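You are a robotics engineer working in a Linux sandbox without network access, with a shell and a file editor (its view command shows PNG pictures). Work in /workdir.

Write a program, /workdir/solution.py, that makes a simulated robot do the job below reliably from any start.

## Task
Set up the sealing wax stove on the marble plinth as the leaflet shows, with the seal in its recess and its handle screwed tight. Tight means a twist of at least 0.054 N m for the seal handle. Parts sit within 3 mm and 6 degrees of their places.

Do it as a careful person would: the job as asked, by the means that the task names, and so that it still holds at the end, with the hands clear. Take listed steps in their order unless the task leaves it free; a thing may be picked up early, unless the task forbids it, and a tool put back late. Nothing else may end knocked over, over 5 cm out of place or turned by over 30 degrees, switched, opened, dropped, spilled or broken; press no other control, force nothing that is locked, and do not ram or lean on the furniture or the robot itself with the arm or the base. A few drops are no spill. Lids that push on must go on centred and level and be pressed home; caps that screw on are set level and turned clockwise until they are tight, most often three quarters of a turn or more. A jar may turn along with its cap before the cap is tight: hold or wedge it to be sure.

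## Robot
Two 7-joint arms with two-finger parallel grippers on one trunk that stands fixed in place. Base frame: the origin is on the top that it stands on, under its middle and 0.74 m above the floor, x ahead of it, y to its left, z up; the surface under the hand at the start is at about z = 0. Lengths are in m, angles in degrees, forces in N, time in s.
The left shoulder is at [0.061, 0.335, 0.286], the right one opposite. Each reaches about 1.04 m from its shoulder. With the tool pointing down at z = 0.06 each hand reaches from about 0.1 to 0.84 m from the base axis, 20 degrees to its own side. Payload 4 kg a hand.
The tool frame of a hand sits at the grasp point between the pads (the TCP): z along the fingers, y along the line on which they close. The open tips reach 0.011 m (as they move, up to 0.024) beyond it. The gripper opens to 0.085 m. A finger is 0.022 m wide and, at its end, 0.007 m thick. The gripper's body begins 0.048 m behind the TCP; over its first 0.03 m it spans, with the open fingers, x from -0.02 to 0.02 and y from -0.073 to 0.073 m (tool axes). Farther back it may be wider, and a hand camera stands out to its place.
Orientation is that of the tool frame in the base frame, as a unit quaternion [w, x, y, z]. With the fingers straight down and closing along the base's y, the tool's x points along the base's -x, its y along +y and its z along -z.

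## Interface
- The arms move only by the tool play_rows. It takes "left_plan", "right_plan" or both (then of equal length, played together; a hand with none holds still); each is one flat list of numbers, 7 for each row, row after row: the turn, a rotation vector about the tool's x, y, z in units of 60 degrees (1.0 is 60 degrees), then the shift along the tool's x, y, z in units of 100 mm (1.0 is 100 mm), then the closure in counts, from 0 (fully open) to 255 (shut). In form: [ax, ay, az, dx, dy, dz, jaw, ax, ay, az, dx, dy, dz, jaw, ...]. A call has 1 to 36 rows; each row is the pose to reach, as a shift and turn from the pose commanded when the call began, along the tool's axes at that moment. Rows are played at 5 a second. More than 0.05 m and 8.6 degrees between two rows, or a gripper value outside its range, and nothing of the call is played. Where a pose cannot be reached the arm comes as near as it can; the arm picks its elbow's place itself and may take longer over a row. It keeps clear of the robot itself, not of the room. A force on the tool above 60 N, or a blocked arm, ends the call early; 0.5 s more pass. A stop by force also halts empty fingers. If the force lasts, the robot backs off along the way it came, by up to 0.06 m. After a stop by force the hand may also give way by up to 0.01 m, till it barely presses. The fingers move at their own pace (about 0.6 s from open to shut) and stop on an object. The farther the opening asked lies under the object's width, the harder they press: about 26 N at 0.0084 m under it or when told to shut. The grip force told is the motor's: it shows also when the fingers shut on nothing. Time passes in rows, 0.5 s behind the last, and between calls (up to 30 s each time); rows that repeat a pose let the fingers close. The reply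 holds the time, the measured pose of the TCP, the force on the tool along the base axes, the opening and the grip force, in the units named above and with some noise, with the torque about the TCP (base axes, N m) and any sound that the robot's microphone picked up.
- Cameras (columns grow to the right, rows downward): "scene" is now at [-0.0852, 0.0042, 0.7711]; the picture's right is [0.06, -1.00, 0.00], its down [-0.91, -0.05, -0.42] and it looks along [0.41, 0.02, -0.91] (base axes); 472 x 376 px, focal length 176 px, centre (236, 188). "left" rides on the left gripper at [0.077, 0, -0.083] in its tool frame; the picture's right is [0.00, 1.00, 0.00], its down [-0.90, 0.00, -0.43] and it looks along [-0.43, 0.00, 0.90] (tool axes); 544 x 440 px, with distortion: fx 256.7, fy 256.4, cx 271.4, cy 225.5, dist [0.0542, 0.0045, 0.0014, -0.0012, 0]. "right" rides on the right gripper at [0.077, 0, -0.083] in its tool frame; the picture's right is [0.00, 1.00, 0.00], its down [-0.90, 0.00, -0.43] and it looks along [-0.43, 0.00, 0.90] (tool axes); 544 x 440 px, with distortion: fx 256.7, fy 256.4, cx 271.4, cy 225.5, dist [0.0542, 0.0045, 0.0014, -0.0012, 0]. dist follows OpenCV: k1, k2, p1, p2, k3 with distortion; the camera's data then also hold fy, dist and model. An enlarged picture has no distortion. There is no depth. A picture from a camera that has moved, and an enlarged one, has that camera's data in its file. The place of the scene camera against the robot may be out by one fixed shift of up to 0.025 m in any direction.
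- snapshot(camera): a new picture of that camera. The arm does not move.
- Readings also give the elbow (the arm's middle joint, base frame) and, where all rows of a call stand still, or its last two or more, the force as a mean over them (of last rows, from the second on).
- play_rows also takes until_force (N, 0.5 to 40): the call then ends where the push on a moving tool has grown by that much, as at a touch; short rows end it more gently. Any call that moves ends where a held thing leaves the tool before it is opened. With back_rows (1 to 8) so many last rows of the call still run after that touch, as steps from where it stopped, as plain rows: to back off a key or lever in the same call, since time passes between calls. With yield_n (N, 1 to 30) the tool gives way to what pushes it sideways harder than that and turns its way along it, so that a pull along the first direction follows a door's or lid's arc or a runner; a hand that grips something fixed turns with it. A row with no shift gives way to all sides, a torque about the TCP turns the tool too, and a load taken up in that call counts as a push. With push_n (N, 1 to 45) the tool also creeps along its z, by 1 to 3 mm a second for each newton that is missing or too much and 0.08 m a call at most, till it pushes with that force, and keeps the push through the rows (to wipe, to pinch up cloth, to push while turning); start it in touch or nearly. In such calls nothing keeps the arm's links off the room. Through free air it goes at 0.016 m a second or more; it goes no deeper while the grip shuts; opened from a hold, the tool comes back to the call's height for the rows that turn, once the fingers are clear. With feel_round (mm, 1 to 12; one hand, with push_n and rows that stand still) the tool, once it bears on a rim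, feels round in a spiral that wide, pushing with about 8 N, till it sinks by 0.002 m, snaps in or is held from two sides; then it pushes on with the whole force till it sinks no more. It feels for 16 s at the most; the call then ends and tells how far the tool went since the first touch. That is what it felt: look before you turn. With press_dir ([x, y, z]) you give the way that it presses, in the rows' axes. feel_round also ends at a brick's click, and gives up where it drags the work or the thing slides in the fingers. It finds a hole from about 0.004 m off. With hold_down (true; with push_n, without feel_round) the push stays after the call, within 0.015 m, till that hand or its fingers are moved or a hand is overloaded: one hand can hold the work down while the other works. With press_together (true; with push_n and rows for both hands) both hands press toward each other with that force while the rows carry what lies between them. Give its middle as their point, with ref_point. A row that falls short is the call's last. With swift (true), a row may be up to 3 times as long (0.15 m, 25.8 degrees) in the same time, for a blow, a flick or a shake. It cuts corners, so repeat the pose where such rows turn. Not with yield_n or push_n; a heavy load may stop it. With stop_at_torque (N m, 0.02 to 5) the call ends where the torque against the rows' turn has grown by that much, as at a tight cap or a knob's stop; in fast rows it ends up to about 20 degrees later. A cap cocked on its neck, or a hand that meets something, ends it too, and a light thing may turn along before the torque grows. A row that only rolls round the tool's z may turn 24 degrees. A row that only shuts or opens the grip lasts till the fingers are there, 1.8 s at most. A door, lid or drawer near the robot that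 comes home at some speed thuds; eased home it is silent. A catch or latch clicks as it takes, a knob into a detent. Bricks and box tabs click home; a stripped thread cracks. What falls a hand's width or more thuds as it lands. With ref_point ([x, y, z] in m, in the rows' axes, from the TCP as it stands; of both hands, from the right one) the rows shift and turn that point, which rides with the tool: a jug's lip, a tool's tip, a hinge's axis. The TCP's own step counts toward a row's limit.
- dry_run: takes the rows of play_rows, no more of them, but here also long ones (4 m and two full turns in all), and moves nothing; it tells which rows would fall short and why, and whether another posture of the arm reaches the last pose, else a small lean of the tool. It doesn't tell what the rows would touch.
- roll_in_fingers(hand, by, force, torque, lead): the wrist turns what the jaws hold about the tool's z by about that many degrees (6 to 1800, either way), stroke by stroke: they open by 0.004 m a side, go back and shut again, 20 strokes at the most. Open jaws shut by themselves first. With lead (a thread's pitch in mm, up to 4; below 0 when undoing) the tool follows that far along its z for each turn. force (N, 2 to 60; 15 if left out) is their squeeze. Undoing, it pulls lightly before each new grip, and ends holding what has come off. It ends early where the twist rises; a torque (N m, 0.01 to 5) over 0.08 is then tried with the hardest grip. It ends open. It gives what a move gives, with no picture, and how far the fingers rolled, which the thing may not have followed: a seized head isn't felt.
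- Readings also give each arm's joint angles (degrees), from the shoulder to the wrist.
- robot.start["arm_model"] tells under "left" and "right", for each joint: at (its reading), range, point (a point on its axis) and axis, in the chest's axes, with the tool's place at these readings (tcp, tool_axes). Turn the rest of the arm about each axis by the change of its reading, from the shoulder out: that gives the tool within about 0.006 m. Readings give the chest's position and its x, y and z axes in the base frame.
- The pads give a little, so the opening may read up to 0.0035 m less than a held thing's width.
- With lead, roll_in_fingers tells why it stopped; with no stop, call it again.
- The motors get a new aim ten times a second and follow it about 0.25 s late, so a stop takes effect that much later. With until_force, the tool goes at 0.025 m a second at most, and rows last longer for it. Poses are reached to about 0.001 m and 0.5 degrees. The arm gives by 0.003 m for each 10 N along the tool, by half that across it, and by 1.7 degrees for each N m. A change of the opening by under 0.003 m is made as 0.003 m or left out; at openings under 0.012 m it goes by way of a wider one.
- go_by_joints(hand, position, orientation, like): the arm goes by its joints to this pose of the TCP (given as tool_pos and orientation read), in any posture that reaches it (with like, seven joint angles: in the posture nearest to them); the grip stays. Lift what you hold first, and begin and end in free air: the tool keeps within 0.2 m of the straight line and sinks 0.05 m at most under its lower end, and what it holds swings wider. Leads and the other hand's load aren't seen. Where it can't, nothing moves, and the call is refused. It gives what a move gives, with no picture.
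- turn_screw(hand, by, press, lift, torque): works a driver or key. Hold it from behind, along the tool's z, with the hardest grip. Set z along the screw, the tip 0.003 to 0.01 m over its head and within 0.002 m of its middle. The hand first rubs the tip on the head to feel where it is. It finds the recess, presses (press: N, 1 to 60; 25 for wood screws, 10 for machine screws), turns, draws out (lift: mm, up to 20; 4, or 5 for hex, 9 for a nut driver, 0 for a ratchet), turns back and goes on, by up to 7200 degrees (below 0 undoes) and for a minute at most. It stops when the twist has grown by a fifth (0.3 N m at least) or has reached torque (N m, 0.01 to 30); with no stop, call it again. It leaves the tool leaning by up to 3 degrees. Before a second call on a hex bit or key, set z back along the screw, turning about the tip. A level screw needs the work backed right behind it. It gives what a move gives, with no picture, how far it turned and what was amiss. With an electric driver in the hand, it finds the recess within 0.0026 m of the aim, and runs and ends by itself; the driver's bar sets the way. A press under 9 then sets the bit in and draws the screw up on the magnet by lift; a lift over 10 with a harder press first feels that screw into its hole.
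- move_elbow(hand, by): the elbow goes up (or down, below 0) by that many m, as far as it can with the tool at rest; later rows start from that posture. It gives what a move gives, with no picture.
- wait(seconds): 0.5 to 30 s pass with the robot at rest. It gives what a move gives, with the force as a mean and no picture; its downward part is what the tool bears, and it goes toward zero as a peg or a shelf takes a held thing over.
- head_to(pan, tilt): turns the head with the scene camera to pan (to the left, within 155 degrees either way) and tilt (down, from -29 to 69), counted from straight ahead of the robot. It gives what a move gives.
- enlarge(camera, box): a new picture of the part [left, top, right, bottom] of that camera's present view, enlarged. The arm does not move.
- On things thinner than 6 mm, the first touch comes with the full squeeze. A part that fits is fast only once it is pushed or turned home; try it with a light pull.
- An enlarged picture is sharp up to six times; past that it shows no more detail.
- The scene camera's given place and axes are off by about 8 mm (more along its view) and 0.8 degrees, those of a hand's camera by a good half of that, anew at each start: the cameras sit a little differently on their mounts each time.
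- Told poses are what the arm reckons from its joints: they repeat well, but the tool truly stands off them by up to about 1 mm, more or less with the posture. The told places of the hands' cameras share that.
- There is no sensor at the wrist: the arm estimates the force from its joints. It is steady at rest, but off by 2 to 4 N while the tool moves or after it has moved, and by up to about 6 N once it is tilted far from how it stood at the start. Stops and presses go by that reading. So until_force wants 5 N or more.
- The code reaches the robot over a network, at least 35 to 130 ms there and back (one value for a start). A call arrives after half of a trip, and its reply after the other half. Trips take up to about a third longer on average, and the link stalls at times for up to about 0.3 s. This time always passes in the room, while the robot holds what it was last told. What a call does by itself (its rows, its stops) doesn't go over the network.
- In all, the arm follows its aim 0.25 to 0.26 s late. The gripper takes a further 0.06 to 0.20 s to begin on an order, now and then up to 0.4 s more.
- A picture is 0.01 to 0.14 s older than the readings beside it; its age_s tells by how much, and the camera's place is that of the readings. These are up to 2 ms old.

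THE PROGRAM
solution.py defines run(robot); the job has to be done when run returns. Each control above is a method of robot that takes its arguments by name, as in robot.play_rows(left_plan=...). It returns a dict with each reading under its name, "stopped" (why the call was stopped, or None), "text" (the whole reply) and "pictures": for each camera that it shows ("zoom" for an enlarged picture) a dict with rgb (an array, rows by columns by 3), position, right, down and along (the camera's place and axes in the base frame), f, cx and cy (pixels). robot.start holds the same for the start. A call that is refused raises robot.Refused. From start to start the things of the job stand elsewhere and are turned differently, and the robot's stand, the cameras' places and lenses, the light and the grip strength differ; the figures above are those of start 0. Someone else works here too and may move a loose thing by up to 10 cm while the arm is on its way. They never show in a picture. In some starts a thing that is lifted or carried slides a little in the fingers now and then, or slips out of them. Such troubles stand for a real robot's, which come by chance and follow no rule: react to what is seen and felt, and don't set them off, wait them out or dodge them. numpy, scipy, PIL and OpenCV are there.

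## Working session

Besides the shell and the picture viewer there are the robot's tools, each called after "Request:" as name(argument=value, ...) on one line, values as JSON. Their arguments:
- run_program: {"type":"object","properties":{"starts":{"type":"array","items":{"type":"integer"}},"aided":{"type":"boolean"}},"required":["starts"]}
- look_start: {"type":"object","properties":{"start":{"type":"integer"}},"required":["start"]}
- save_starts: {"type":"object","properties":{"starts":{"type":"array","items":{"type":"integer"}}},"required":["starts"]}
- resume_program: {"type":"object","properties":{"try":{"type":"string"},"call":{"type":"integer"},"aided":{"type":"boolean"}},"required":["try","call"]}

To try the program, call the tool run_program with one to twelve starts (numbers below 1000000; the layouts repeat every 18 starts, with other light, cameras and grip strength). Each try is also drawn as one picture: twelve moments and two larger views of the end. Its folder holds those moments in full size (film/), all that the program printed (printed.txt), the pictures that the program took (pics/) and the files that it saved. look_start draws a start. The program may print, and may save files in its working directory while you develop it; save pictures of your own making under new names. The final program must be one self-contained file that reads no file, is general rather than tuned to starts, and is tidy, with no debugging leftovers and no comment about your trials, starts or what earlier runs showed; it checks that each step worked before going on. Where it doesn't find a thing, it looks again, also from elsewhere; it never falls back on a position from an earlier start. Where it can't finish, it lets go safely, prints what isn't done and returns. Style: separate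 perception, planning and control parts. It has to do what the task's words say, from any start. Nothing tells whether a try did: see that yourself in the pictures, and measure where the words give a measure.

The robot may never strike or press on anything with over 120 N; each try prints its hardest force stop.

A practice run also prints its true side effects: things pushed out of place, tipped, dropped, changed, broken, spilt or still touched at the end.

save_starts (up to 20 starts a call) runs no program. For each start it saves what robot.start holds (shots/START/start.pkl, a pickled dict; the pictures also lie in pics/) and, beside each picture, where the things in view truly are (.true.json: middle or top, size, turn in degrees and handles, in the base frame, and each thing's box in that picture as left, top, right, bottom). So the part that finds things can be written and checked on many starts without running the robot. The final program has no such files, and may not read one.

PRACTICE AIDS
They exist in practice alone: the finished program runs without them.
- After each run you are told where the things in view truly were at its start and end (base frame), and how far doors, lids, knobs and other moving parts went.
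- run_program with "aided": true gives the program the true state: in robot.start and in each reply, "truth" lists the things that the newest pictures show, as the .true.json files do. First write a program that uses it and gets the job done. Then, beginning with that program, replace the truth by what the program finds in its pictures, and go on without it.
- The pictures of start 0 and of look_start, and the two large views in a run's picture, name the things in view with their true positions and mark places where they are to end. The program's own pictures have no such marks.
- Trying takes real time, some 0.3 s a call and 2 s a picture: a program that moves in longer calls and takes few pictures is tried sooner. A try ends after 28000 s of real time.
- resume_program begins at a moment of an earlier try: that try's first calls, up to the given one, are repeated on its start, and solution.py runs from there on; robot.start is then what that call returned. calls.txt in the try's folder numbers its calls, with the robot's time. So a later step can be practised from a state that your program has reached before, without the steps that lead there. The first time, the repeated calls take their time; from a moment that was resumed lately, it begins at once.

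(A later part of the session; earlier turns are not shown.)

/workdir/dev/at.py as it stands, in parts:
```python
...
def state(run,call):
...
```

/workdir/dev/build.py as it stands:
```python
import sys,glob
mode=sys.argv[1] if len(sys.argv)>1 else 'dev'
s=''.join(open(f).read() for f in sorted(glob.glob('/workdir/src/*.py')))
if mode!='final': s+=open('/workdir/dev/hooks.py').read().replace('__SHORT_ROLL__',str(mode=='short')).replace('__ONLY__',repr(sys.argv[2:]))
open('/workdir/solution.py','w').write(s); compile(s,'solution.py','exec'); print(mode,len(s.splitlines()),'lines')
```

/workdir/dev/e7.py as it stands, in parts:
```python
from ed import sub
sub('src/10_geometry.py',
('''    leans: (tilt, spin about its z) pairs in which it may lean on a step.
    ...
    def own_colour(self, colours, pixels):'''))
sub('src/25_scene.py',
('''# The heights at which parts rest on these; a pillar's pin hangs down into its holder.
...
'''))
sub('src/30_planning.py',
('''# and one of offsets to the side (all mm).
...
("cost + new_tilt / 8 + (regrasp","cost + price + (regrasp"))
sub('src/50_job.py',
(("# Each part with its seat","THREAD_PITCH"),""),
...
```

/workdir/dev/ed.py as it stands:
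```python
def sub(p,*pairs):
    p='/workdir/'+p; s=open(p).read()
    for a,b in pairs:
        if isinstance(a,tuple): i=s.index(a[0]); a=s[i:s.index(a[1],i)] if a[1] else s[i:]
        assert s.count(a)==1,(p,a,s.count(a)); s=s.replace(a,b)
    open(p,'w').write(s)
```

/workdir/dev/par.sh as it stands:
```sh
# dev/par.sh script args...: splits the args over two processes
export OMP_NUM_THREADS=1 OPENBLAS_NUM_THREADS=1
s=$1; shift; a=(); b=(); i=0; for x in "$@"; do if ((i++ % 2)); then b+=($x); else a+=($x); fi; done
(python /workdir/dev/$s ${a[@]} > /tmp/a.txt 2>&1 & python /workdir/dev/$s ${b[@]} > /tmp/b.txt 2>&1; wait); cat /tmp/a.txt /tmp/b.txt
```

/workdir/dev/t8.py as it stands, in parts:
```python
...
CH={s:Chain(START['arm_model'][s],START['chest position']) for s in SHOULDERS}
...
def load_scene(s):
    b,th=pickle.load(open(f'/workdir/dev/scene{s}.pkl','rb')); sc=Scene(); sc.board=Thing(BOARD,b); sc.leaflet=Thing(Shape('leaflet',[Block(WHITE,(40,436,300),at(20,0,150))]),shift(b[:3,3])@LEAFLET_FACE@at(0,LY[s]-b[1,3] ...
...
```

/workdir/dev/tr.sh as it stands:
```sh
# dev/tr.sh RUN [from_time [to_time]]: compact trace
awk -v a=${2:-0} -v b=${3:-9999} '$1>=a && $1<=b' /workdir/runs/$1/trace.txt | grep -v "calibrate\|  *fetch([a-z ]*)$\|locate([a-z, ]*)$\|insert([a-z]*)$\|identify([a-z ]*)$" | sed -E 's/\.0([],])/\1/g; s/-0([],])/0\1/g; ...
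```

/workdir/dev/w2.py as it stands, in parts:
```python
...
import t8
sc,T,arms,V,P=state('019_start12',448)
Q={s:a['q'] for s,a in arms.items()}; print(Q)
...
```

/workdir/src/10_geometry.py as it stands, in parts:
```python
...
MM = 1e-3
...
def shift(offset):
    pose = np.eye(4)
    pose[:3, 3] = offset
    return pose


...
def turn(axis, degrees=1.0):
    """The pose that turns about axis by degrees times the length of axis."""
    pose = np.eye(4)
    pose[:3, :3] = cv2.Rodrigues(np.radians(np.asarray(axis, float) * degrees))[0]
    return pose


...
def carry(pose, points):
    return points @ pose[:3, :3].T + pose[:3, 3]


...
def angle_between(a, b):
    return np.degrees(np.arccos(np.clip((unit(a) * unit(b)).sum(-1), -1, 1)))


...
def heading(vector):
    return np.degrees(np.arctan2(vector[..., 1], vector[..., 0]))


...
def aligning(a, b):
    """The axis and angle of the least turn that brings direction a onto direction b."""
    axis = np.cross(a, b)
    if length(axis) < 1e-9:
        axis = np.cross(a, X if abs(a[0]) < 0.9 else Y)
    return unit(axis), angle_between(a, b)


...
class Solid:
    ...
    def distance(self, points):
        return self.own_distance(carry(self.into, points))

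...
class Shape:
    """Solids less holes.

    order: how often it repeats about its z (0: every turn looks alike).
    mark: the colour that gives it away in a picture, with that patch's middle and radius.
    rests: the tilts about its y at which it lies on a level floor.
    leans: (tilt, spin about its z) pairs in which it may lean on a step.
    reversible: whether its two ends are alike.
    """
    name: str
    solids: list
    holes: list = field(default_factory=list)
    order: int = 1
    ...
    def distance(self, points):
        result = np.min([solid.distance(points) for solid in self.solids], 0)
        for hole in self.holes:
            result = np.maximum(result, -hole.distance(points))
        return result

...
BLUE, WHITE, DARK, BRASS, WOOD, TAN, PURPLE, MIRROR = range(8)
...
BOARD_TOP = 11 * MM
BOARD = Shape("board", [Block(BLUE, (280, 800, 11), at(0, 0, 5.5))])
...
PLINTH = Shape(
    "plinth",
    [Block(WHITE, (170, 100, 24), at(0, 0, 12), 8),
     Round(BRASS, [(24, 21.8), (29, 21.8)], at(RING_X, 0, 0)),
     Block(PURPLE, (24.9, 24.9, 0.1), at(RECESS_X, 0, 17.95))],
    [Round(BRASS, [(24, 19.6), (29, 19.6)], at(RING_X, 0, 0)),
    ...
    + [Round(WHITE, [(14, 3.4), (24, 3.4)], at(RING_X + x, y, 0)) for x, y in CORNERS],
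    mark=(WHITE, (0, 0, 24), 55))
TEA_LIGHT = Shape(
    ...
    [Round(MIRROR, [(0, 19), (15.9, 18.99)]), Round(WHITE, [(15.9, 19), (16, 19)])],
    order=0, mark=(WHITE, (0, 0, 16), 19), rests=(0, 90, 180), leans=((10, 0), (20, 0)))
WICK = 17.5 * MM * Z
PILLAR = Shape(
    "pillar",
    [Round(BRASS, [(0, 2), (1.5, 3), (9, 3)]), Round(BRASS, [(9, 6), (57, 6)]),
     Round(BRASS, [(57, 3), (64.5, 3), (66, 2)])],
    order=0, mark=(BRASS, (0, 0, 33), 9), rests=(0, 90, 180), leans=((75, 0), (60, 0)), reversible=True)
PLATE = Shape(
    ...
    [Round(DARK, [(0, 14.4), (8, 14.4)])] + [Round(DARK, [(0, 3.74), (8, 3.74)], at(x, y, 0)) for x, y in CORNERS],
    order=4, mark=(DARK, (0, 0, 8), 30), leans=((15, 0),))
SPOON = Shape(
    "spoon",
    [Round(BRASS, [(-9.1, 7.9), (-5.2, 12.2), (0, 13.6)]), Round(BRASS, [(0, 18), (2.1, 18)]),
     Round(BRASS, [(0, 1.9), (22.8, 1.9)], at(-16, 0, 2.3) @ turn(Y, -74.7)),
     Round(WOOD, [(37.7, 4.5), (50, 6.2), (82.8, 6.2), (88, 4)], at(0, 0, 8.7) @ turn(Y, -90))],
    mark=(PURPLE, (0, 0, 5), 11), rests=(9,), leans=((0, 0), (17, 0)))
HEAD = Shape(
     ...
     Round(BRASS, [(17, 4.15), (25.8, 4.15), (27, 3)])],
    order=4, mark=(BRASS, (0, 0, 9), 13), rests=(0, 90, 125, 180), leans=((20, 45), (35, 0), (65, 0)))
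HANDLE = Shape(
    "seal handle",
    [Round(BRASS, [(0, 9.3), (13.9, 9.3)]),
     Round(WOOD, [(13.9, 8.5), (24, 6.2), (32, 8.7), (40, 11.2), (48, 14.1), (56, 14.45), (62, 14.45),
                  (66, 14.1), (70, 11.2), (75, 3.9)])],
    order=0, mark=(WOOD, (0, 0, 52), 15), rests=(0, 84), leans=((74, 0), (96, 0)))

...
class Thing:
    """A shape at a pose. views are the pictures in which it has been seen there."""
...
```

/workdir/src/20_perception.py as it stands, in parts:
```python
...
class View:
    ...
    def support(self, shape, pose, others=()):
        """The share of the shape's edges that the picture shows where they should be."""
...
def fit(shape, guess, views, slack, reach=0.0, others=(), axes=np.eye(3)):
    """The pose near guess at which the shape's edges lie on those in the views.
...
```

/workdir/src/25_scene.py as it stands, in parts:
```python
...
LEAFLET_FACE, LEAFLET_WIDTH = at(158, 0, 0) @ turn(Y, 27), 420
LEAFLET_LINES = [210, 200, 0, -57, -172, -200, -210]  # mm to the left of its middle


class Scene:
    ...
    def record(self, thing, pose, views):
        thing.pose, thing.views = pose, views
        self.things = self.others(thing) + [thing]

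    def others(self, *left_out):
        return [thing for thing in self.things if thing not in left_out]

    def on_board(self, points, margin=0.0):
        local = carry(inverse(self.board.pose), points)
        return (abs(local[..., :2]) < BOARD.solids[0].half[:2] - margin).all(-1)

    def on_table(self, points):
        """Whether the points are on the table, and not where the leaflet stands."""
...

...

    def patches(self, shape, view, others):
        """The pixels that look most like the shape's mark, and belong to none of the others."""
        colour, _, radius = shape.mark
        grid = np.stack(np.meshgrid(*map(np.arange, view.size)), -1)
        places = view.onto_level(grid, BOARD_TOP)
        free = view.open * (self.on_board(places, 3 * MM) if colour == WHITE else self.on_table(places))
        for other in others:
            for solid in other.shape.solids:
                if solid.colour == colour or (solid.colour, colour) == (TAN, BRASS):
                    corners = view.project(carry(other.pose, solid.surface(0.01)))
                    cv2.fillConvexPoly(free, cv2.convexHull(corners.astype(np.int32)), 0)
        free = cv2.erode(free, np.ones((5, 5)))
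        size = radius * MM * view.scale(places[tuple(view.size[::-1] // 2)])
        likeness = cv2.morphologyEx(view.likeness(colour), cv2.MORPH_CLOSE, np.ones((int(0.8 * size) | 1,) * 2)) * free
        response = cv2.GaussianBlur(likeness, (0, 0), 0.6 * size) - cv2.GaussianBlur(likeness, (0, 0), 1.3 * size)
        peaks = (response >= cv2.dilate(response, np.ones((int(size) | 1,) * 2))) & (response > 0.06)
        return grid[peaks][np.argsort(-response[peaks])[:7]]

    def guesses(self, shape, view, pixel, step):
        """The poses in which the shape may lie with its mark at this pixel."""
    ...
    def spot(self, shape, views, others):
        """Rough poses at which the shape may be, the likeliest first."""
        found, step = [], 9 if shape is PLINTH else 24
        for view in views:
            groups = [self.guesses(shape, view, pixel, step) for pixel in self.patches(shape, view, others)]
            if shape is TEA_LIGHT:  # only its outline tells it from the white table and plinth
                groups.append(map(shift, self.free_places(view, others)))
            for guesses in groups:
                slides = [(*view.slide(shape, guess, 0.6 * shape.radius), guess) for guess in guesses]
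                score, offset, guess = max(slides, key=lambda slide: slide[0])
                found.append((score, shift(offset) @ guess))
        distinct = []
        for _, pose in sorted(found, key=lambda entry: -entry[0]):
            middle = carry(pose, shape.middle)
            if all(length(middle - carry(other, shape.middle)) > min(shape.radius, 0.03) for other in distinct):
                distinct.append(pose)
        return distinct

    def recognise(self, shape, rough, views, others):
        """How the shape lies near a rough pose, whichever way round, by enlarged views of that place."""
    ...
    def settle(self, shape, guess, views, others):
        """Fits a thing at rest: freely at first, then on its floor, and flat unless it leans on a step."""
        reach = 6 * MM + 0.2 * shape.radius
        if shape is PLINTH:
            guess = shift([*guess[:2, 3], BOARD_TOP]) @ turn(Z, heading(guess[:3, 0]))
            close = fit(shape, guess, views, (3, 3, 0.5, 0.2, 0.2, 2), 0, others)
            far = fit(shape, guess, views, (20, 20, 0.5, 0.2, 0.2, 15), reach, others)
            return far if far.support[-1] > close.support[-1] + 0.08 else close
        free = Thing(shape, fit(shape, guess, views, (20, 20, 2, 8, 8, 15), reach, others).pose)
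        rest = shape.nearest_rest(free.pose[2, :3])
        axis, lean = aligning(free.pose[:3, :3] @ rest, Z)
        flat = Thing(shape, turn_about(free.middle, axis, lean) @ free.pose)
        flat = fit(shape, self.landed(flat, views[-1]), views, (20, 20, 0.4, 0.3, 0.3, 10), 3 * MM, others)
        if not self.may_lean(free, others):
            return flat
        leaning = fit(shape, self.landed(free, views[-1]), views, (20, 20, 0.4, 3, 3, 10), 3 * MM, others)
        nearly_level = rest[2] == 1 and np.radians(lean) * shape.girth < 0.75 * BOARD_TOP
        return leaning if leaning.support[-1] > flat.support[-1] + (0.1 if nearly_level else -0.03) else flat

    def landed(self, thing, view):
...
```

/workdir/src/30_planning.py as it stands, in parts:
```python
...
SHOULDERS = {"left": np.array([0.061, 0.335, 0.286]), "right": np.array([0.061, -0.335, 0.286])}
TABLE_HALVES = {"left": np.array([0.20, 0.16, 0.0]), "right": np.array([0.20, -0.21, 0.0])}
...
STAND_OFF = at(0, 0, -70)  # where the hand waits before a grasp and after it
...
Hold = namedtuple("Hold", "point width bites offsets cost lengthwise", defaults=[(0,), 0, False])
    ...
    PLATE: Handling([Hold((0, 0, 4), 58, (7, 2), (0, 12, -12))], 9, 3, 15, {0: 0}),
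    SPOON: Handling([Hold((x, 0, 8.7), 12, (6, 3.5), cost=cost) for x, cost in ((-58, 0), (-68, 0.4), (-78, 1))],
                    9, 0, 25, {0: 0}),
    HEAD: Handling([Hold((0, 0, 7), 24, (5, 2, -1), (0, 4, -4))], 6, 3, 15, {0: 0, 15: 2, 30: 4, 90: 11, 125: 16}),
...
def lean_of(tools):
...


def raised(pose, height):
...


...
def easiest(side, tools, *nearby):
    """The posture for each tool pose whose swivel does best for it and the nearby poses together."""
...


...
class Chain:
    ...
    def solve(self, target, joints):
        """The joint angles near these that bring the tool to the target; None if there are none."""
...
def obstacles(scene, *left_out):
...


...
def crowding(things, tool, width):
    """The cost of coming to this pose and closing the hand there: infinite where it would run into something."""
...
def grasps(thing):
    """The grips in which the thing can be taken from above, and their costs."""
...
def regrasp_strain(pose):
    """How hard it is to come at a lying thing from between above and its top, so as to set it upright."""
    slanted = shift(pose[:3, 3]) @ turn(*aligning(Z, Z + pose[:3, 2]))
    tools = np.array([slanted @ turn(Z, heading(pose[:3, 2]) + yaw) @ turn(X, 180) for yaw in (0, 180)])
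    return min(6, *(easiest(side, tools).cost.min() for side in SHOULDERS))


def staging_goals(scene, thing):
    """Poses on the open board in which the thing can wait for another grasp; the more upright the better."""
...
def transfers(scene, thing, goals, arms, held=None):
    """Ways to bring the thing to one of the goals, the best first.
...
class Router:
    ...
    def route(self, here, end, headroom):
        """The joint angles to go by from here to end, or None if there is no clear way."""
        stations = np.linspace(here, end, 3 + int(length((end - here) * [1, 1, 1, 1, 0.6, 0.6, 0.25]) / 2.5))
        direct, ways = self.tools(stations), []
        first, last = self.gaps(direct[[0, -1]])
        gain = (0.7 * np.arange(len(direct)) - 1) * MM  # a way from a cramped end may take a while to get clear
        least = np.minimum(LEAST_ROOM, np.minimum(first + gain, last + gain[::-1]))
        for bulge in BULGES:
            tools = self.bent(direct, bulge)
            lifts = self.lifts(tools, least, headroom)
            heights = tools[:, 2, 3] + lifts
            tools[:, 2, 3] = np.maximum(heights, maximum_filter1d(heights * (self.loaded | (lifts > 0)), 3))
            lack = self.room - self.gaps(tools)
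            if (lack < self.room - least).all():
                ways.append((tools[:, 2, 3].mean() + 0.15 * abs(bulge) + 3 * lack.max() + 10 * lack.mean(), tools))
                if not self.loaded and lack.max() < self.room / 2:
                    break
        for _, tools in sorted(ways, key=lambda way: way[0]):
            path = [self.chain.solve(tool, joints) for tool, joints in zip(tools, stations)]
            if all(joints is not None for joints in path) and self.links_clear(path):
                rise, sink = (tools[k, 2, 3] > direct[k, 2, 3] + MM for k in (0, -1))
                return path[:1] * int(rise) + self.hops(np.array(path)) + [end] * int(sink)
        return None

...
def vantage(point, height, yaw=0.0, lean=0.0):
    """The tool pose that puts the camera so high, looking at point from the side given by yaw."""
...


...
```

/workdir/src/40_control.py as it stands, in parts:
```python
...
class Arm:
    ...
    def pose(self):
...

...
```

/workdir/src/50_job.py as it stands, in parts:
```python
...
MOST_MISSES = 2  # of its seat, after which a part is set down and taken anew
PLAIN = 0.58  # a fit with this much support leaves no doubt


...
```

View /workdir/dev/v.png

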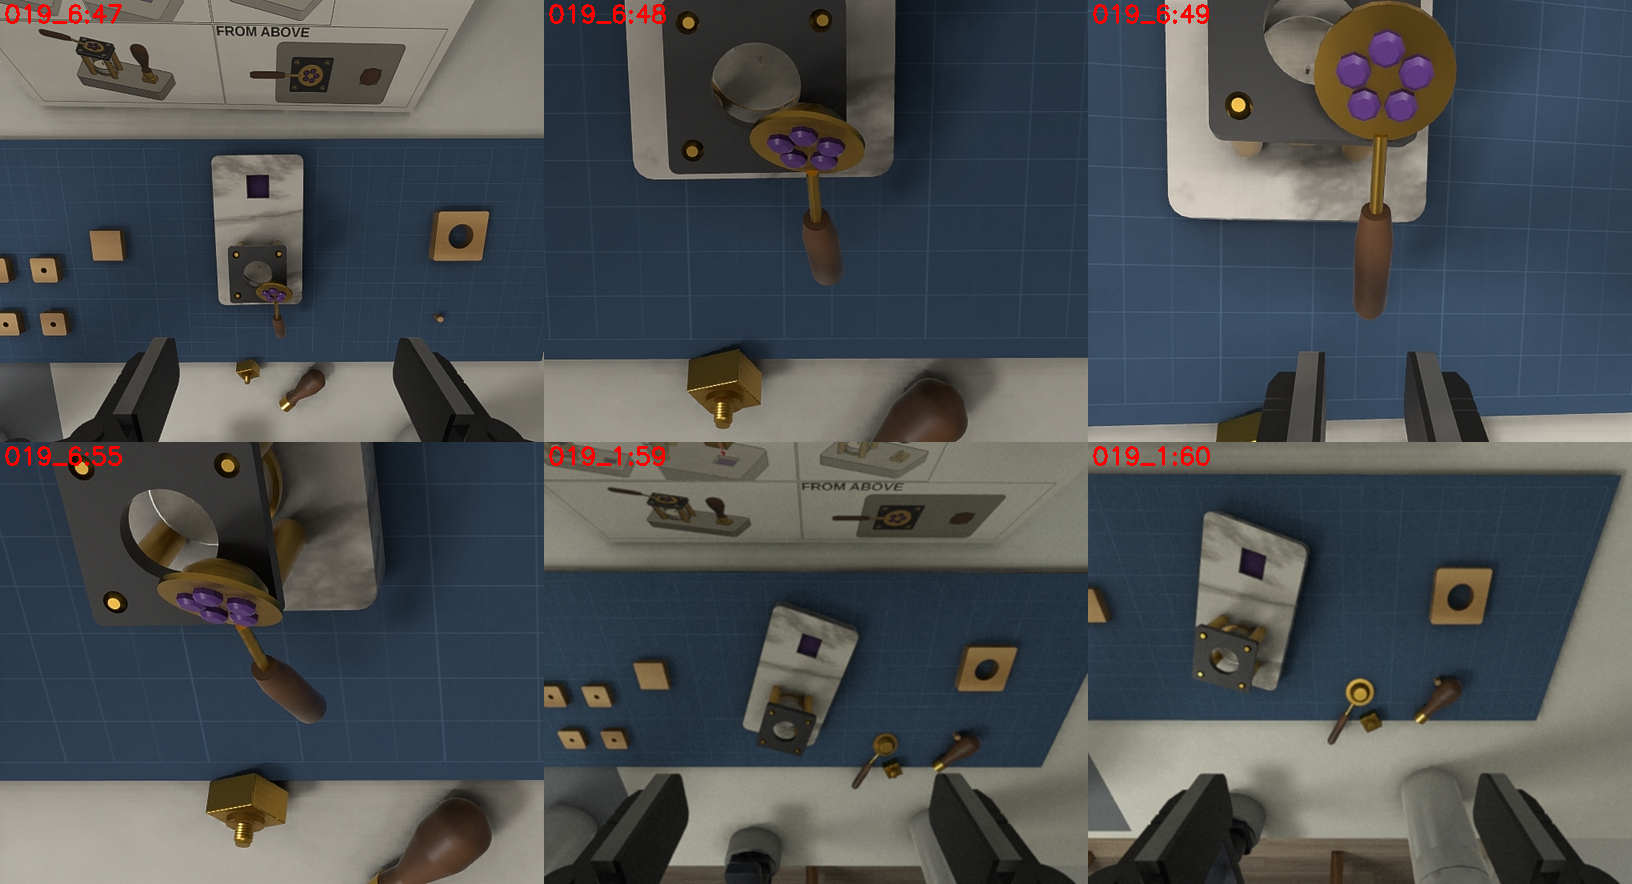

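```bash
cd /workdir/dev && cat > e8.py <<'E'
from ed import sub
sub('src/10_geometry.py',
("    mark: the colour that gives it away in a picture, with that patch's middle and radius.","    mark: the colours that give it away in a picture, with that patch's middle and radius."),
("mark=(WHITE, (0, 0, 24), 55)","mark=([WHITE], (0, 0, 24), 55)"),
("mark=(WHITE, (0, 0, 16), 19)","mark=([WHITE], (0, 0, 16), 19)"),
("mark=(BRASS, (0, 0, 33), 9)","mark=([BRASS], (0, 0, 33), 9)"),
("mark=(DARK, (0, 0, 8), 30)","mark=([DARK], (0, 0, 8), 30)"),
("mark=(PURPLE, (0, 0, 5), 11), rests=(9,), leans=((0, 0), (17, 0)))","mark=([PURPLE, BRASS], (0, 0, 3), 12), rests=(9, 191), leans=((0, 0), (17, 0), (40, 0), (-20, 0)))"),
("mark=(BRASS, (0, 0, 9), 13)","mark=([BRASS], (0, 0, 9), 13)"),
("mark=(WOOD, (0, 0, 52), 15)","mark=([WOOD], (0, 0, 52), 15)"),
)
sub('src/25_scene.py',
('''    def patches(self, shape, view, others):
        """The pixels that look most like the shape's mark, and belong to none of the others."""
        colour, _, radius = shape.mark
''','''    def patches(self, colour, radius, view, others):
        """The pixels that look most like a patch of this colour and radius (mm), and belong to none of the others."""
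'''),
('''        found, step = [], 9 if shape is PLINTH else 24
        for view in views:
            groups = [self.guesses(shape, view, pixel, step) for pixel in self.patches(shape, view, others)]
''','''        (colours, _, radius), found, step = shape.mark, [], 9 if shape is PLINTH else 24
        for view in views:
            groups = [self.guesses(shape, view, pixel, step)
                      for colour in colours for pixel in self.patches(colour, radius, view, others)]
'''),
('''        """Fits a thing at rest: freely at first, then on its floor, and flat unless it leans on a step."""''',
'''        """Fits a thing at rest: flat on its floor, unless it leans on something or is caught up on it."""'''),
('''        return leaning if leaning.support[-1] > flat.support[-1] + (0.1 if nearly_level else -0.03) else flat
''','''        found = leaning if leaning.support[-1] > flat.support[-1] + (0.1 if nearly_level else -0.03) else flat
        caught = found
        for _ in range(3 * (found.support[-1] < PLAIN + 0.1)):
            caught = fit(shape, caught.pose, views, (20, 20, 20, 15, 15, 15), 6 * MM, others)
        return caught if caught.support[-1] > max(0.45, found.support[-1] + 0.12) else found
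'''),
('''LEAFLET_LINES = [210, 200, 0, -57, -172, -200, -210]  # mm to the left of its middle
''','''LEAFLET_LINES = [210, 200, 0, -57, -172, -200, -210]  # mm to the left of its middle
PLAIN = 0.58  # a fit with this much support leaves no doubt
'''))
sub('src/50_job.py',("PLAIN = 0.58  # a fit with this much support leaves no doubt\n",""))
sub('src/30_planning.py',
("                    9, 0, 25, {0: 0}),","                    9, 0, 25, {0: 0, 45: 4, 70: 8}),"),
('''        stations = np.linspace(here, end,''','''        here = np.clip(here, *(self.chain.limits + [3, -3]).T)
        stations = np.linspace(here, end,'''))
E
python e8.py; cat > w3.py <<'E'
from at import *
def rep(shape,f,truth): print(f'   s{np.round(f.support,2)} err{((carry(f.pose,shape.middle)-truth)/MM).round(1)} tilt {angle_between(f.pose[:3,2],Z):.0f}')
sc,T,arms,V,P=state('019_start6',183); truth=np.array([.299,-.107,.082]); th=[t for t in T if t.shape is SPOON][0]; O=sc.others(th)
for w,z in ((47,48),(52,53),(54,55)):
    t0=time.time(); R=sc.spot(SPOON,[V[w-1]],O); print(w,[(carry(r,SPOON.middle)/MM).round() for r in R[:3]],time.time()-t0)
    t0=time.time(); f=sc.recognise(SPOON,R[0],[V[z-1]],O); rep(SPOON,f,truth); print(time.time()-t0)
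    rep(SPOON,sc.settle(SPOON,f.pose,[V[48]],O),truth)
sc,T,arms,V,P=state('019_start1',221); truth=np.array([.218,-.198,.021]); th=[t for t in T if t.shape is SPOON][0]; O=sc.others(th)
for w in (59,60):
    t0=time.time(); R=sc.spot(SPOON,[V[w-1]],O); print(w,[(carry(r,SPOON.middle)/MM).round() for r in R[:3]],time.time()-t0)
    f=sc.recognise(SPOON,R[0],[V[w-1]],O); rep(SPOON,f,truth)
sc.record(th,f.pose,[]); Q={s:a['q'] for s,a in arms.items()}
tr=next(transfers(sc,th,staging_goals(sc,th),Q),None); print(tr and (tr.side,lean_of(th.pose@tr.grip.pose),lean_of(tr.goal@tr.grip.pose),angle_between(tr.goal[:3,2],Z)))
E
python w3.py 2>&1 | grep -v "^plate\|^spoon\|^Stopped\|^Not done\|replay"
```

```text
47 [array([ 310., -319.,   37.])] 2.0372838973999023
   s[0.07] err[  63.8 -212.2  -38.5] tilt 40
3.692500114440918
   s[0.] err[  63.8 -212.2  -38.6] tilt 40
52 [array([ 301., -110.,   66.]), array([ 306., -116.,   34.])] 4.4767656326293945
   s[0.33] err[ -8.5   1.2 -14. ] tilt 42
7.9899210929870605
   s[0.64] err[ -3.8   0.  -13.3] tilt 43
54 [array([ 273., -106.,   42.])] 1.472130537033081
   s[0.51] err[-18.1  13.5 -40.3] tilt 38
9.106587886810303
   s[0.73] err[-0.1  0.2 -3.2] tilt 45
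59 [array([ 456., -363.,   20.]), array([ 396., -329.,   33.])] 1.9316136837005615
   s[0.79] err[ 173.6 -131.3    2.7] tilt 2
60 [array([ 215., -197.,   20.])] 0.6572732925415039
   s[0.73] err[-1.1 -0.7 -0.4] tilt 170
None
```

```bash
cd /workdir/dev && sed -i 's/V\[w-1\]/V[w]/g; s/V\[z-1\]/V[z]/; s/V\[48\]/V[49]/' w3.py && cat >> w3.py <<'E'
G,c=grasps(th); O=obstacles(sc,th)
print(sorted({(round(lean_of(th.pose@g.pose))) for g in G if np.isfinite(crowding(O,th.pose@g.pose,12))}))
g=staging_goals(sc,th); print(len(g.poses), sorted({round(angle_between(p[:3,2],Z)) for p in g.poses}))
for gr in G:
    pick=th.pose@gr.pose
    if lean_of(pick)>38 and np.isfinite(crowding(O,pick,12)): print(round(lean_of(pick)),(gr.pose[:3,3]/MM).round(),pick[:3,2],[easiest(s,pick,pick@STAND_OFF).cost for s in SHOULDERS],lean_of(g.poses@gr.pose).min().round())
E
python w3.py 2>&1 | grep -v "^plate\|^spoon\|^Stopped\|^Not done\|replay"
```

```text
47 [array([ 295., -104.,   67.])] 2.3680167198181152
   s[0.73] err[-0.1  0.2 -3.2] tilt 45
8.23033857345581
   s[0.72] err[ 0.  -0.3 -1.5] tilt 45
52 [array([ 273., -105.,   42.])] 1.237501621246338
   s[0.58] err[ 0.9 -0.3 -1.7] tilt 45
8.022561073303223
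   s[0.72] err[ 0.  -0.3 -1.5] tilt 45
54 [array([ 293., -106.,   74.]), array([284., -93.,  42.])] 1.2525498867034912
   s[0.62] err[ 0.2  0.  -2.5] tilt 45
8.292648553848267
   s[0.72] err[ 0.  -0.3 -1.5] tilt 45
59 [array([ 215., -197.,   20.])] 0.6715552806854248
   s[0.73] err[-1.1 -0.7 -0.4] tilt 170
60 [array([ 217., -200.,   19.])] 0.7108304500579834
   s[0.76] err[-0.8  0.2 -0.4] tilt 169
None
[4, 11, 20, 30, 40]
180 [0, 45, 70]
40 [-47.   0. -10.] [-0.59  0.26 -0.76] [np.float64(inf), np.float64(1.008184342022216)] 137.0
40 [-47.  -0. -10.] [-0.59  0.26 -0.76] [np.float64(inf), np.float64(1.5799436065715793)] 137.0
40 [-57.   0. -10.] [-0.59  0.26 -0.76] [np.float64(inf), np.float64(1.008184342022216)] 137.0
40 [-57.  -0. -10.] [-0.59  0.26 -0.76] [np.float64(inf), np.float64(1.571229753213086)] 137.0
40 [-69.   0.  -8.] [-0.59  0.26 -0.76] [np.float64(inf), np.float64(1.008184342022216)] 137.0
40 [-67.   0. -10.] [-0.59  0.26 -0.76] [np.float64(inf), np.float64(1.008184342022216)] 137.0
40 [-69.  -0.  -8.] [-0.59  0.26 -0.76] [np.float64(inf), np.float64(1.5639617691060823)] 137.0
40 [-67.  -0. -10.] [-0.59  0.26 -0.76] [np.float64(inf), np.float64(1.5635030844181814)] 137.0
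```

```bash
cd /workdir/dev && python - <<'E'
from ed import sub
sub('src/30_planning.py',
("{0: 0, 45: 4, 70: 8}),","{0: 0, 45: 4, 70: 6, 169: 20}),"),
("""    slanted = shift(pose[:3, 3]) @ turn(*aligning(Z, Z + pose[:3, 2]))
""","""    axis, tilt = aligning(Z, pose[:3, 2])
    slanted = shift(pose[:3, 3]) @ turn(axis, min(tilt / 2, 48))
"""))
E
cat > w4.py <<'E'
from at import *
sc,T,arms,V,P=state('019_start1',221); th=[t for t in T if t.shape is SPOON][0]; O=sc.others(th)
f=sc.recognise(SPOON,sc.spot(SPOON,[V[60]],O)[0],[V[60]],O)
sc.record(th,f.pose,[]); Q={s:a['q'] for s,a in arms.items()}
for k in range(2):
    tr=next(transfers(sc,th,staging_goals(sc,th),Q),None); print(tr and (tr.side,lean_of(th.pose@tr.grip.pose),lean_of(tr.goal@tr.grip.pose),angle_between(tr.goal[:3,2],Z),tr.goal[:3,3],tr.goal[:3,0]))
    th.pose=tr.goal
E
python w4.py 2>&1 | tail -3
```

```text
('left', np.float64(3.9673643175414486), np.float64(3.96513776073183), np.float64(168.9999999999996), array([0.24, 0.02, 0.02]), array([ 0.02, -0.98, -0.18]))
('left', np.float64(3.965133439159311), np.float64(3.9651334391592186), np.float64(169.00000000000003), array([0.24, 0.02, 0.02]), array([ 0.02, -0.98, -0.18]))
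```

```bash
cd /workdir/dev && python - <<'E'
from ed import sub
sub('src/30_planning.py',
("[Hold((x, 0, 8.7), 12, (6, 3.5), cost=cost) for x, cost in","[Hold((x, 0, 8.7), 12, (6, 3.5), (0, 7, -7), cost) for x, cost in"))
E
python w4.py 2>&1 | tail -3
```

```text
('left', np.float64(3.9673643175414486), np.float64(3.96513776073183), np.float64(168.9999999999996), array([0.24, 0.02, 0.02]), array([ 0.02, -0.98, -0.18]))
('right', np.float64(40.16317001215571), np.float64(62.93953848169428), np.float64(70.0000000011501), array([ 0.28, -0.22,  0.03]), array([-0.46,  0.15, -0.88]))
```

```bash
cd /workdir/dev && cat > w5.py <<'E'
from t8 import *
def lying(sc,shape,rng,near):
    for _ in range(1000):
        p=np.array([*(near[:2]+rng.normal(0,0.11,2)),0]); yaw=rng.uniform(0,360)
        tilt={PILLAR:90,HANDLE:84}[shape]
        def place(p):
            th=Thing(shape,turn(Z,yaw)@turn(Y,-tilt)); th.pose=shift(p-th.middle*[1,1,0])@th.pose
            sk=carry(th.pose,shape.skin); th.pose=raised(th.pose,BOARD_TOP*sc.on_board(sk).any()-th.bottom); return th
        def free(th):
            sk=carry(th.pose,shape.skin); return min(o.distance(sk).min() for o in obstacles(sc) if o.shape is not BOARD)>0.5*MM and sk[:,0].min()>-0.02 and sc.on_table(sk).all()
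        th=place(p)
        if not free(th): continue
        d=carry(turn(Z,yaw+90),X)*rng.choice([-1,1])
        for k in range(int(rng.uniform(0,60))):
            n=place(p+2*MM*d)
            if not free(n) or n.bottom>th.bottom+MM: return th,True
            p,th=p+2*MM*d,n
        return th,False
for s in map(int,sys.argv[1:]):
    sc=load_scene(s); rng=np.random.default_rng(s); P=[t for t in sc.things if t.shape is PLINTH][0]
    Q={side:CH[side].solve(T:=vantage(TABLE_HALVES[side],0.43,lean=7),easiest(side,T).joints) for side in SHOULDERS}
    for k in range(16):
        shape=(PILLAR,HANDLE)[k%2]; src=[t for t in sc.things if t.shape is shape][0]; base=sc.things; sc.things=sc.others(src)
        u=rng.uniform(); th,touch=lying(sc,shape,rng,src.middle*u+P.middle*(1-u)); sc.record(th,th.pose,[])
        tr=next(transfers(sc,th,staging_goals(sc,th),Q),None)
        sk=carry(th.pose,shape.skin); near=min((o for o in obstacles(sc,th) if o.shape is not BOARD),key=lambda o:o.distance(sk).min())
        if tr is None: print(s,shape.name,'NONE',(th.middle/MM).round(),round(heading(th.pose[:3,2])),near.shape.name,round(near.distance(sk).min()/MM))
        else: print(s,shape.name,'ok',touch)
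        sc.things=base
E
time bash par.sh w5.py 0 1 2 3 5 6 7 10 11 12 13 14 > /tmp/mc.txt; grep -c ok /tmp/mc.txt; grep -c "ok True" /tmp/mc.txt; grep -v " ok " /tmp/mc.txt
```

```text
184
57
2 pillar NONE [46. 36.  6.] 120 trunk 1
5 seal handle NONE [ 318. -213.   24.] 3 plinth 1
13 seal handle NONE [325. -71.  24.] 14 plinth 4
13 seal handle NONE [  69. -275.   13.] 154 trunk 2
6 pillar NONE [492.  91.   6.] -87 leaflet 1
10 seal handle NONE [ 328. -209.   24.] 164 plinth 2
12 seal handle NONE [ 488. -155.   24.] -92 leaflet 5
14 pillar NONE [56. 52.  6.] 80 trunk 1
real	2m46.673s
user	5m20.040s
sys	0m4.737s
```

```bash
cd /workdir && python dev/build.py dev && cp -r src /tmp/src_v4
```

```text
dev 2045 lines
```

Request:
run_program(starts=[112,116,117,123,124,125])

```text
start 112: the program ran to its end; ended at 511 s after 247 calls; force stops 0; side effects: none; picture: runs/020_start112/film.png
truly, at the start (base frame, m): marble plinth middle [0.3, -0.065, 0.026], turned -90.0 degrees; tea light middle [0.421, -0.048, 0.019], turned -111.0 degrees; brass pillar middle [0.26, 0.235, 0.046], turned -90.0 degrees; brass pillar middle [0.26, 0.175, 0.046], turned -90.0 degrees; brass pillar middle [0.33, 0.235, 0.046], turned -90.0 degrees; brass pillar middle [0.33, 0.175, 0.046], turned -90.0 degrees; stove plate middle [0.36, 0.095, 0.027], turned -90.0 degrees; melting spoon middle [0.295, -0.39, 0.019], turned -90.0 degrees; square seal head middle [0.266, -0.188, 0.025], turned 110.0 degrees; seal handle middle [0.221, -0.357, 0.024], turned -86.0 degrees; wax stove leaflet middle [0.604, -0.148, 0.133], turned -92.0 degrees; blue project board middle [0.34, -0.065, 0.012], turned -90.0 degrees; towel middle [0.315, 0.558, 0.008], its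 own corners [[0.434, 0.708, 0.003], [0.252, 0.722, 0.001], [0.238, 0.407, 0.001], [0.367, 0.402, 0.001]], 44% lying open
truly, at the end (base frame, m): marble plinth middle [0.3, -0.065, 0.026], turned -90.0 degrees; tea light middle [0.3, -0.03, 0.043], turned -126.0 degrees; brass pillar middle [0.321, -0.009, 0.059], turned -75.0 degrees; brass pillar middle [0.28, -0.009, 0.059], turned -75.0 degrees; brass pillar middle [0.279, -0.051, 0.059], turned -90.0 degrees; brass pillar middle [0.321, -0.051, 0.059], turned -90.0 degrees; stove plate middle [0.3, -0.03, 0.087], turned -90.0 degrees; melting spoon middle [0.301, 0.005, 0.094], turned -90.0 degrees; square seal head middle [0.3, -0.117, 0.043], turned 90.0 degrees; seal handle middle [0.3, -0.117, 0.085], turned 123.0 degrees; towel middle [0.315, 0.558, 0.008], its own corners [[0.434, 0.708, 0.003], [0.252, 0.722, 0.001], [0.238, 0.407, 0.001], [0.367, 0.402, 0.001]], 44% lying open
tea light: the fingers didn't get hold of it
The stove is set up and the seal's handle is tight.

start 116: the program ran to its end; ended at 572 s after 274 calls; force stops 0; side effects: none; picture: runs/020_start116/film.png
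truly, at the start (base frame, m): marble plinth middle [0.354, -0.061, 0.026], turned 38.0 degrees; tea light middle [0.406, 0.207, 0.019], turned -168.0 degrees; brass pillar middle [0.26, 0.235, 0.046], turned -90.0 degrees; brass pillar middle [0.26, 0.175, 0.046], turned -90.0 degrees; brass pillar middle [0.33, 0.235, 0.046], turned -90.0 degrees; brass pillar middle [0.33, 0.175, 0.046], turned -90.0 degrees; stove plate middle [0.36, 0.095, 0.027], turned -90.0 degrees; melting spoon middle [0.316, -0.354, 0.019], turned -63.0 degrees; square seal head middle [0.176, -0.194, 0.014], turned 111.0 degrees; seal handle middle [0.244, -0.346, 0.024], turned 69.0 degrees; wax stove leaflet middle [0.595, -0.065, 0.133], turned -90.0 degrees; blue project board middle [0.34, -0.065, 0.012], turned -90.0 degrees; towel middle [0.315, 0.558, 0.008], its own corners [[0.434, 0.708, 0.003], [0.252, 0.722, 0.001], [0.238, 0.407, 0.001], [0.367, 0.402, 0.001]], 44% lying open
truly, at the end (base frame, m): marble plinth middle [0.354, -0.061, 0.026], turned 38.0 degrees; tea light middle [0.326, -0.082, 0.043], turned 119.0 degrees; brass pillar middle [0.298, -0.079, 0.059], turned -97.0 degrees; brass pillar middle [0.322, -0.112, 0.059], turned -82.0 degrees; brass pillar middle [0.356, -0.086, 0.059], turned -82.0 degrees; brass pillar middle [0.33, -0.053, 0.059], turned -82.0 degrees; stove plate middle [0.327, -0.083, 0.087], turned -143.0 degrees; melting spoon middle [0.299, -0.104, 0.094], turned 38.0 degrees; square seal head middle [0.395, -0.029, 0.043], turned 130.0 degrees; seal handle middle [0.395, -0.029, 0.085], turned 86.0 degrees; towel middle [0.315, 0.558, 0.008], its own corners [[0.434, 0.708, 0.003], [0.252, 0.722, 0.001], [0.238, 0.407, 0.001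], [0.367, 0.402, 0.001]], 44% lying open
The stove is set up and the seal's handle is tight.

start 117: the program ran to its end; ended at 728 s after 375 calls; force stops 0; side effects: none; picture: runs/020_start117/film.png
truly, at the start (base frame, m): marble plinth middle [0.29, -0.156, 0.026], turned 69.0 degrees; tea light middle [0.161, 0.082, 0.019], turned -43.0 degrees; brass pillar middle [0.21, 0.235, 0.046], turned -90.0 degrees; brass pillar middle [0.21, 0.175, 0.046], turned -90.0 degrees; brass pillar middle [0.28, 0.235, 0.046], turned -90.0 degrees; brass pillar middle [0.28, 0.175, 0.046], turned -90.0 degrees; stove plate middle [0.31, 0.095, 0.027], turned -90.0 degrees; melting spoon middle [0.339, -0.345, 0.025], turned -5.0 degrees; square seal head middle [0.151, -0.092, 0.025], turned 145.0 degrees; seal handle middle [0.196, -0.288, 0.024], turned -12.0 degrees; wax stove leaflet middle [0.55, -0.071, 0.133], turned -91.0 degrees; blue project board middle [0.29, -0.065, 0.012], turned -90.0 degrees; towel middle [0.265, 0.558, 0.008], its own corners [[0.384, 0.708, 0.003], [0.202, 0.722, 0.001], [0.188, 0.407, 0.001], [0.317, 0.402, 0.001]], 44% lying open
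truly, at the end (base frame, m): marble plinth middle [0.29, -0.156, 0.026], turned 69.0 degrees; tea light middle [0.278, -0.188, 0.043], turned -33.0 degrees; brass pillar middle [0.25, -0.201, 0.059], turned -66.0 degrees; brass pillar middle [0.289, -0.216, 0.059], turned -97.0 degrees; brass pillar middle [0.304, -0.176, 0.059], turned -66.0 degrees; brass pillar middle [0.265, -0.161, 0.059], turned -66.0 degrees; stove plate middle [0.277, -0.189, 0.087], turned -112.0 degrees; melting spoon middle [0.265, -0.222, 0.094], turned 70.0 degrees; seal handle middle [0.309, -0.107, 0.085], turned -158.0 degrees; towel middle [0.265, 0.558, 0.008], its own corners [[0.384, 0.708, 0.003], [0.202, 0.722, 0.001], [0.188, 0.407, 0.001], [0.317, 0.402, 0.001]], 44% lying open
spoon: no hand can get at the spoon
The stove is set up and the seal's handle is tight.

start 123: the program ran to its end; ended at 666 s after 316 calls; force stops 0; side effects: none; picture: runs/020_start123/film.png
truly, at the start (base frame, m): marble plinth middle [0.275, -0.066, 0.026], turned 162.0 degrees; tea light middle [0.429, -0.022, 0.019], turned -85.0 degrees; brass pillar middle [0.26, 0.235, 0.046], turned -90.0 degrees; brass pillar middle [0.26, 0.175, 0.046], turned -90.0 degrees; brass pillar middle [0.33, 0.235, 0.046], turned -90.0 degrees; brass pillar middle [0.33, 0.175, 0.046], turned -90.0 degrees; stove plate middle [0.36, 0.095, 0.027], turned -90.0 degrees; melting spoon middle [0.47, -0.371, 0.015], turned 149.0 degrees; square seal head middle [0.162, -0.298, 0.011], turned -176.0 degrees; seal handle middle [0.155, -0.349, 0.013], turned 131.0 degrees; wax stove leaflet middle [0.605, -0.06, 0.133], turned -92.0 degrees; blue project board middle [0.34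, -0.065, 0.012], turned -90.0 degrees
truly, at the end (base frame, m): marble plinth middle [0.275, -0.066, 0.026], turned 162.0 degrees; tea light middle [0.308, -0.077, 0.043], turned -100.0 degrees; brass pillar middle [0.322, -0.104, 0.059], turned 177.0 degrees; brass pillar middle [0.335, -0.063, 0.059], turned -64.0 degrees; brass pillar middle [0.295, -0.051, 0.059], turned -163.0 degrees; brass pillar middle [0.281, -0.09, 0.059], turned -159.0 degrees; stove plate middle [0.308, -0.077, 0.087], turned -108.0 degrees; melting spoon middle [0.341, -0.088, 0.094], turned 162.0 degrees; square seal head middle [0.226, -0.05, 0.043], turned 73.0 degrees; seal handle middle [0.226, -0.05, 0.085], turned -67.0 degrees; towel middle [0.315, 0.558, 0.008], its own corners [[0.434, 0.708, 0.003], [0.252, 0.722, 0.001], [0.238, 0.407, 0.001], [0.367, 0.402, 0.001]], 44% lying open
seal head: it has slipped out of the fingers
The stove is set up and the seal's handle is tight.

start 124: the program ran to its end; ended at 654 s after 322 calls; force stops 0; side effects: none; picture: runs/020_start124/film.png
truly, at the start (base frame, m): marble plinth middle [0.38, -0.207, 0.026], turned 149.0 degrees; tea light middle [0.211, 0.044, 0.019], turned -34.0 degrees; brass pillar middle [0.26, 0.117, 0.046], turned -90.0 degrees; brass pillar middle [0.26, 0.057, 0.046], turned -90.0 degrees; brass pillar middle [0.33, 0.117, 0.046], turned -90.0 degrees; brass pillar middle [0.33, 0.057, 0.046], turned -90.0 degrees; stove plate middle [0.36, -0.023, 0.027], turned -90.0 degrees; melting spoon middle [0.298, -0.474, 0.019], turned -42.0 degrees; square seal head middle [0.173, -0.111, 0.012], turned 159.0 degrees; seal handle middle [0.189, -0.342, 0.017],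 turned -168.0 degrees; wax stove leaflet middle [0.604, -0.176, 0.133], turned -89.0 degrees; blue project board middle [0.341, -0.183, 0.012], turned -90.0 degrees
truly, at the end (base frame, m): marble plinth middle [0.38, -0.207, 0.026], turned 149.0 degrees; tea light middle [0.41, -0.225, 0.043], turned 10.0 degrees; brass pillar middle [0.417, -0.254, 0.059], turned 179.0 degrees; brass pillar middle [0.438, -0.217, 0.059], turned -165.0 degrees; brass pillar middle [0.402, -0.196, 0.059], turned -156.0 degrees; brass pillar middle [0.381, -0.232, 0.059], turned -165.0 degrees; stove plate middle [0.41, -0.224, 0.087], turned -121.0 degrees; melting spoon middle [0.441, -0.243, 0.094], turned 149.0 degrees; square seal head middle [0.335, -0.18, 0.043], turned 59.0 degrees; seal handle middle [0.335, -0.18, 0.085], turned 26.0 degrees; towel middle [0.315, 0.458, 0.008], its own corners [[0.434, 0.608, 0.003], [0.252, 0.622, 0.001], [0.238, 0.307, 0.001], [0.367, 0.302, 0.001]], 44% lying open
seal head: no hand can get at the seal head
The stove is set up and the seal's handle is tight.

start 125: the program ran to its end; ended at 601 s after 291 calls; force stops 0; side effects: none; picture: runs/020_start125/film.png
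truly, at the start (base frame, m): marble plinth middle [0.303, -0.198, 0.026], turned -59.0 degrees; tea light middle [0.341, -0.052, 0.019], turned -3.0 degrees; brass pillar middle [0.28, 0.185, 0.046], turned -90.0 degrees; brass pillar middle [0.28, 0.125, 0.046], turned -90.0 degrees; stove plate middle [0.31, 0.045, 0.027], turned -90.0 degrees; melting spoon middle [0.35, -0.473, 0.019], turned 119.0 degrees; square seal head middle [0.138, -0.138, 0.02], turned 121.0 degrees; seal handle middle [0.112, -0.201, 0.013], turned -102.0 degrees; wax stove leaflet middle [0.556, -0.21, 0.133], turned -88.0 degrees; blue project board middle [0.29, -0.115, 0.012], turned -90.0 degrees
truly, at the end (base frame, m): marble plinth middle [0.303, -0.198, 0.026], turned -59.0 degrees; tea light middle [0.286, -0.168, 0.043], turned -23.0 degrees; brass pillar middle [0.292, -0.139, 0.059], turned -180.0 degrees; brass pillar middle [0.257, -0.161, 0.059], turned -59.0 degrees; brass pillar middle [0.278, -0.197, 0.059], turned -66.0 degrees; brass pillar middle [0.314, -0.175, 0.059], turned -149.0 degrees; stove plate middle [0.285, -0.168, 0.087], turned -149.0 degrees; melting spoon middle [0.267, -0.138, 0.094], turned -60.0 degrees; square seal head middle [0.33, -0.243, 0.043], turned -58.0 degrees; seal handle middle [0.33, -0.243, 0.085], turned -115.0 degrees; towel middle [0.265, 0.508, 0.008], its own corners [[0.384, 0.658, 0.003], [0.202, 0.672, 0.001], [0.188, 0.357, 0.001], [0.318, 0.351, 0.001]], 44% lying open
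pillar: it is no longer where it was
The stove is set up and the seal's handle is tight.
```

```bash
cd /workdir; W=160 bash dev/tr.sh 020_start112 10 70 | head -30; echo; W=160 bash dev/tr.sh 020_start117 | grep -A60 "install(spoon" | grep -B60 -m1 "install(head" | cut -c1-150
```

```text
 19.1 c4 p2 travel(left) ok [386,160,357] lean7 j[23,12,-2,84,-3,91,-25]
 21.6 c10 p6 find_board() 0.48 [340.7,-63.9,-0.2]
 21.6 c11 p7 accept(plinth) ok s[0.74] [300,-64.6,25.4]
 21.6 c12 p8 accept(plate) ok s[0.6] [361.1,95.1,27.1]
 21.6 c13 p9 accept(tea light) ok s[0.86] [420.8,-47.6,19.1]
 21.6 c16 p12 accept(spoon) ok s[0.72] [296.2,-389.6,19.7]
 21.6 c17 p13 accept(handle) ok s[0.66] [221.5,-357.3,24]
 21.6 c18 p14 accept(head) ok s[0.6] [266,-187.7,24.4]
 21.6 c18 p14 install(tea light)
 66.3 c19 p14 travel(right) ok [300,-580,220] lean0 j[-46,11,0,111,0,58,-74]

 266.1 c158 p46 install(spoon)
 270.3 c160 p46 travel(right) ok [331,-349,121] lean10 j[-6,20,1,125,-4,46,6]
 271.3 c162 p47 accept(spoon) ok s[0.78] d[-0.2,-0.4,0.1] r[-2.6,1.3,0.2]
 275.2 c163 p47 creep() ok left[-0.3,-0.1,-0.3]
 276.5 c165 p48 sight_load(right) s[0.8,0.8] d[0,-0.2,0] r[-0.1,0.1,-0.3] L[0.1,-0.1,0.2] r[-0.2,0.7,-0.3] gap12.5
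 283.8 c171 p48 travel(right) ok [257,-240,142] lean8 j[31,9,0,135,7,43,32]
 284.7 c173 p49 sight_load(right) s[0.8,0.81] d[0.1,0,0] r[0,0,0] L[0.1,0,0.8] r[-2.1,0.5,0.1] gap12.5
 284.7 c173 p49 accept(plinth) ok s[0.85] d[0.1,-0.1,0] r[0,0,0]
 286.3 c174 p49 creep() ok left[-0.4,-0.3,0.7]
 287.2 c176 p50 sight_load(right) s[0.81,0.83] d[0,0,0] r[0,0,0] L[0,0,0.6] r[-1.8,0.3,0] gap12.5
 287.2 c176 p50 accept(plinth) ok s[0.84] d[0,0,0] r[0,0,0.1]
 290.2 c177 p50 creep() ok left[0.2,0.2,0.2]
 293.4 c181 p51 accept(plinth) ok s[0.53] d[-0.9,-1.8,0.1] r[0,0,0]
 295.4 c182 p51 travel(right) ok [264,-156,223] lean15 j[49,10,-2,115,10,68,34]
 297.0 c184 p52 accept(plinth) ok s[0.73] d[0.8,1.8,-0.2] r[0,-0.1,0.1]
 297.0 c184 p52 is_seated(spoon) ok s[0.75] d[0.3,0.2,0] r[-0.2,0.1,0.1]
 297.0 c184 p52 install(head)
```

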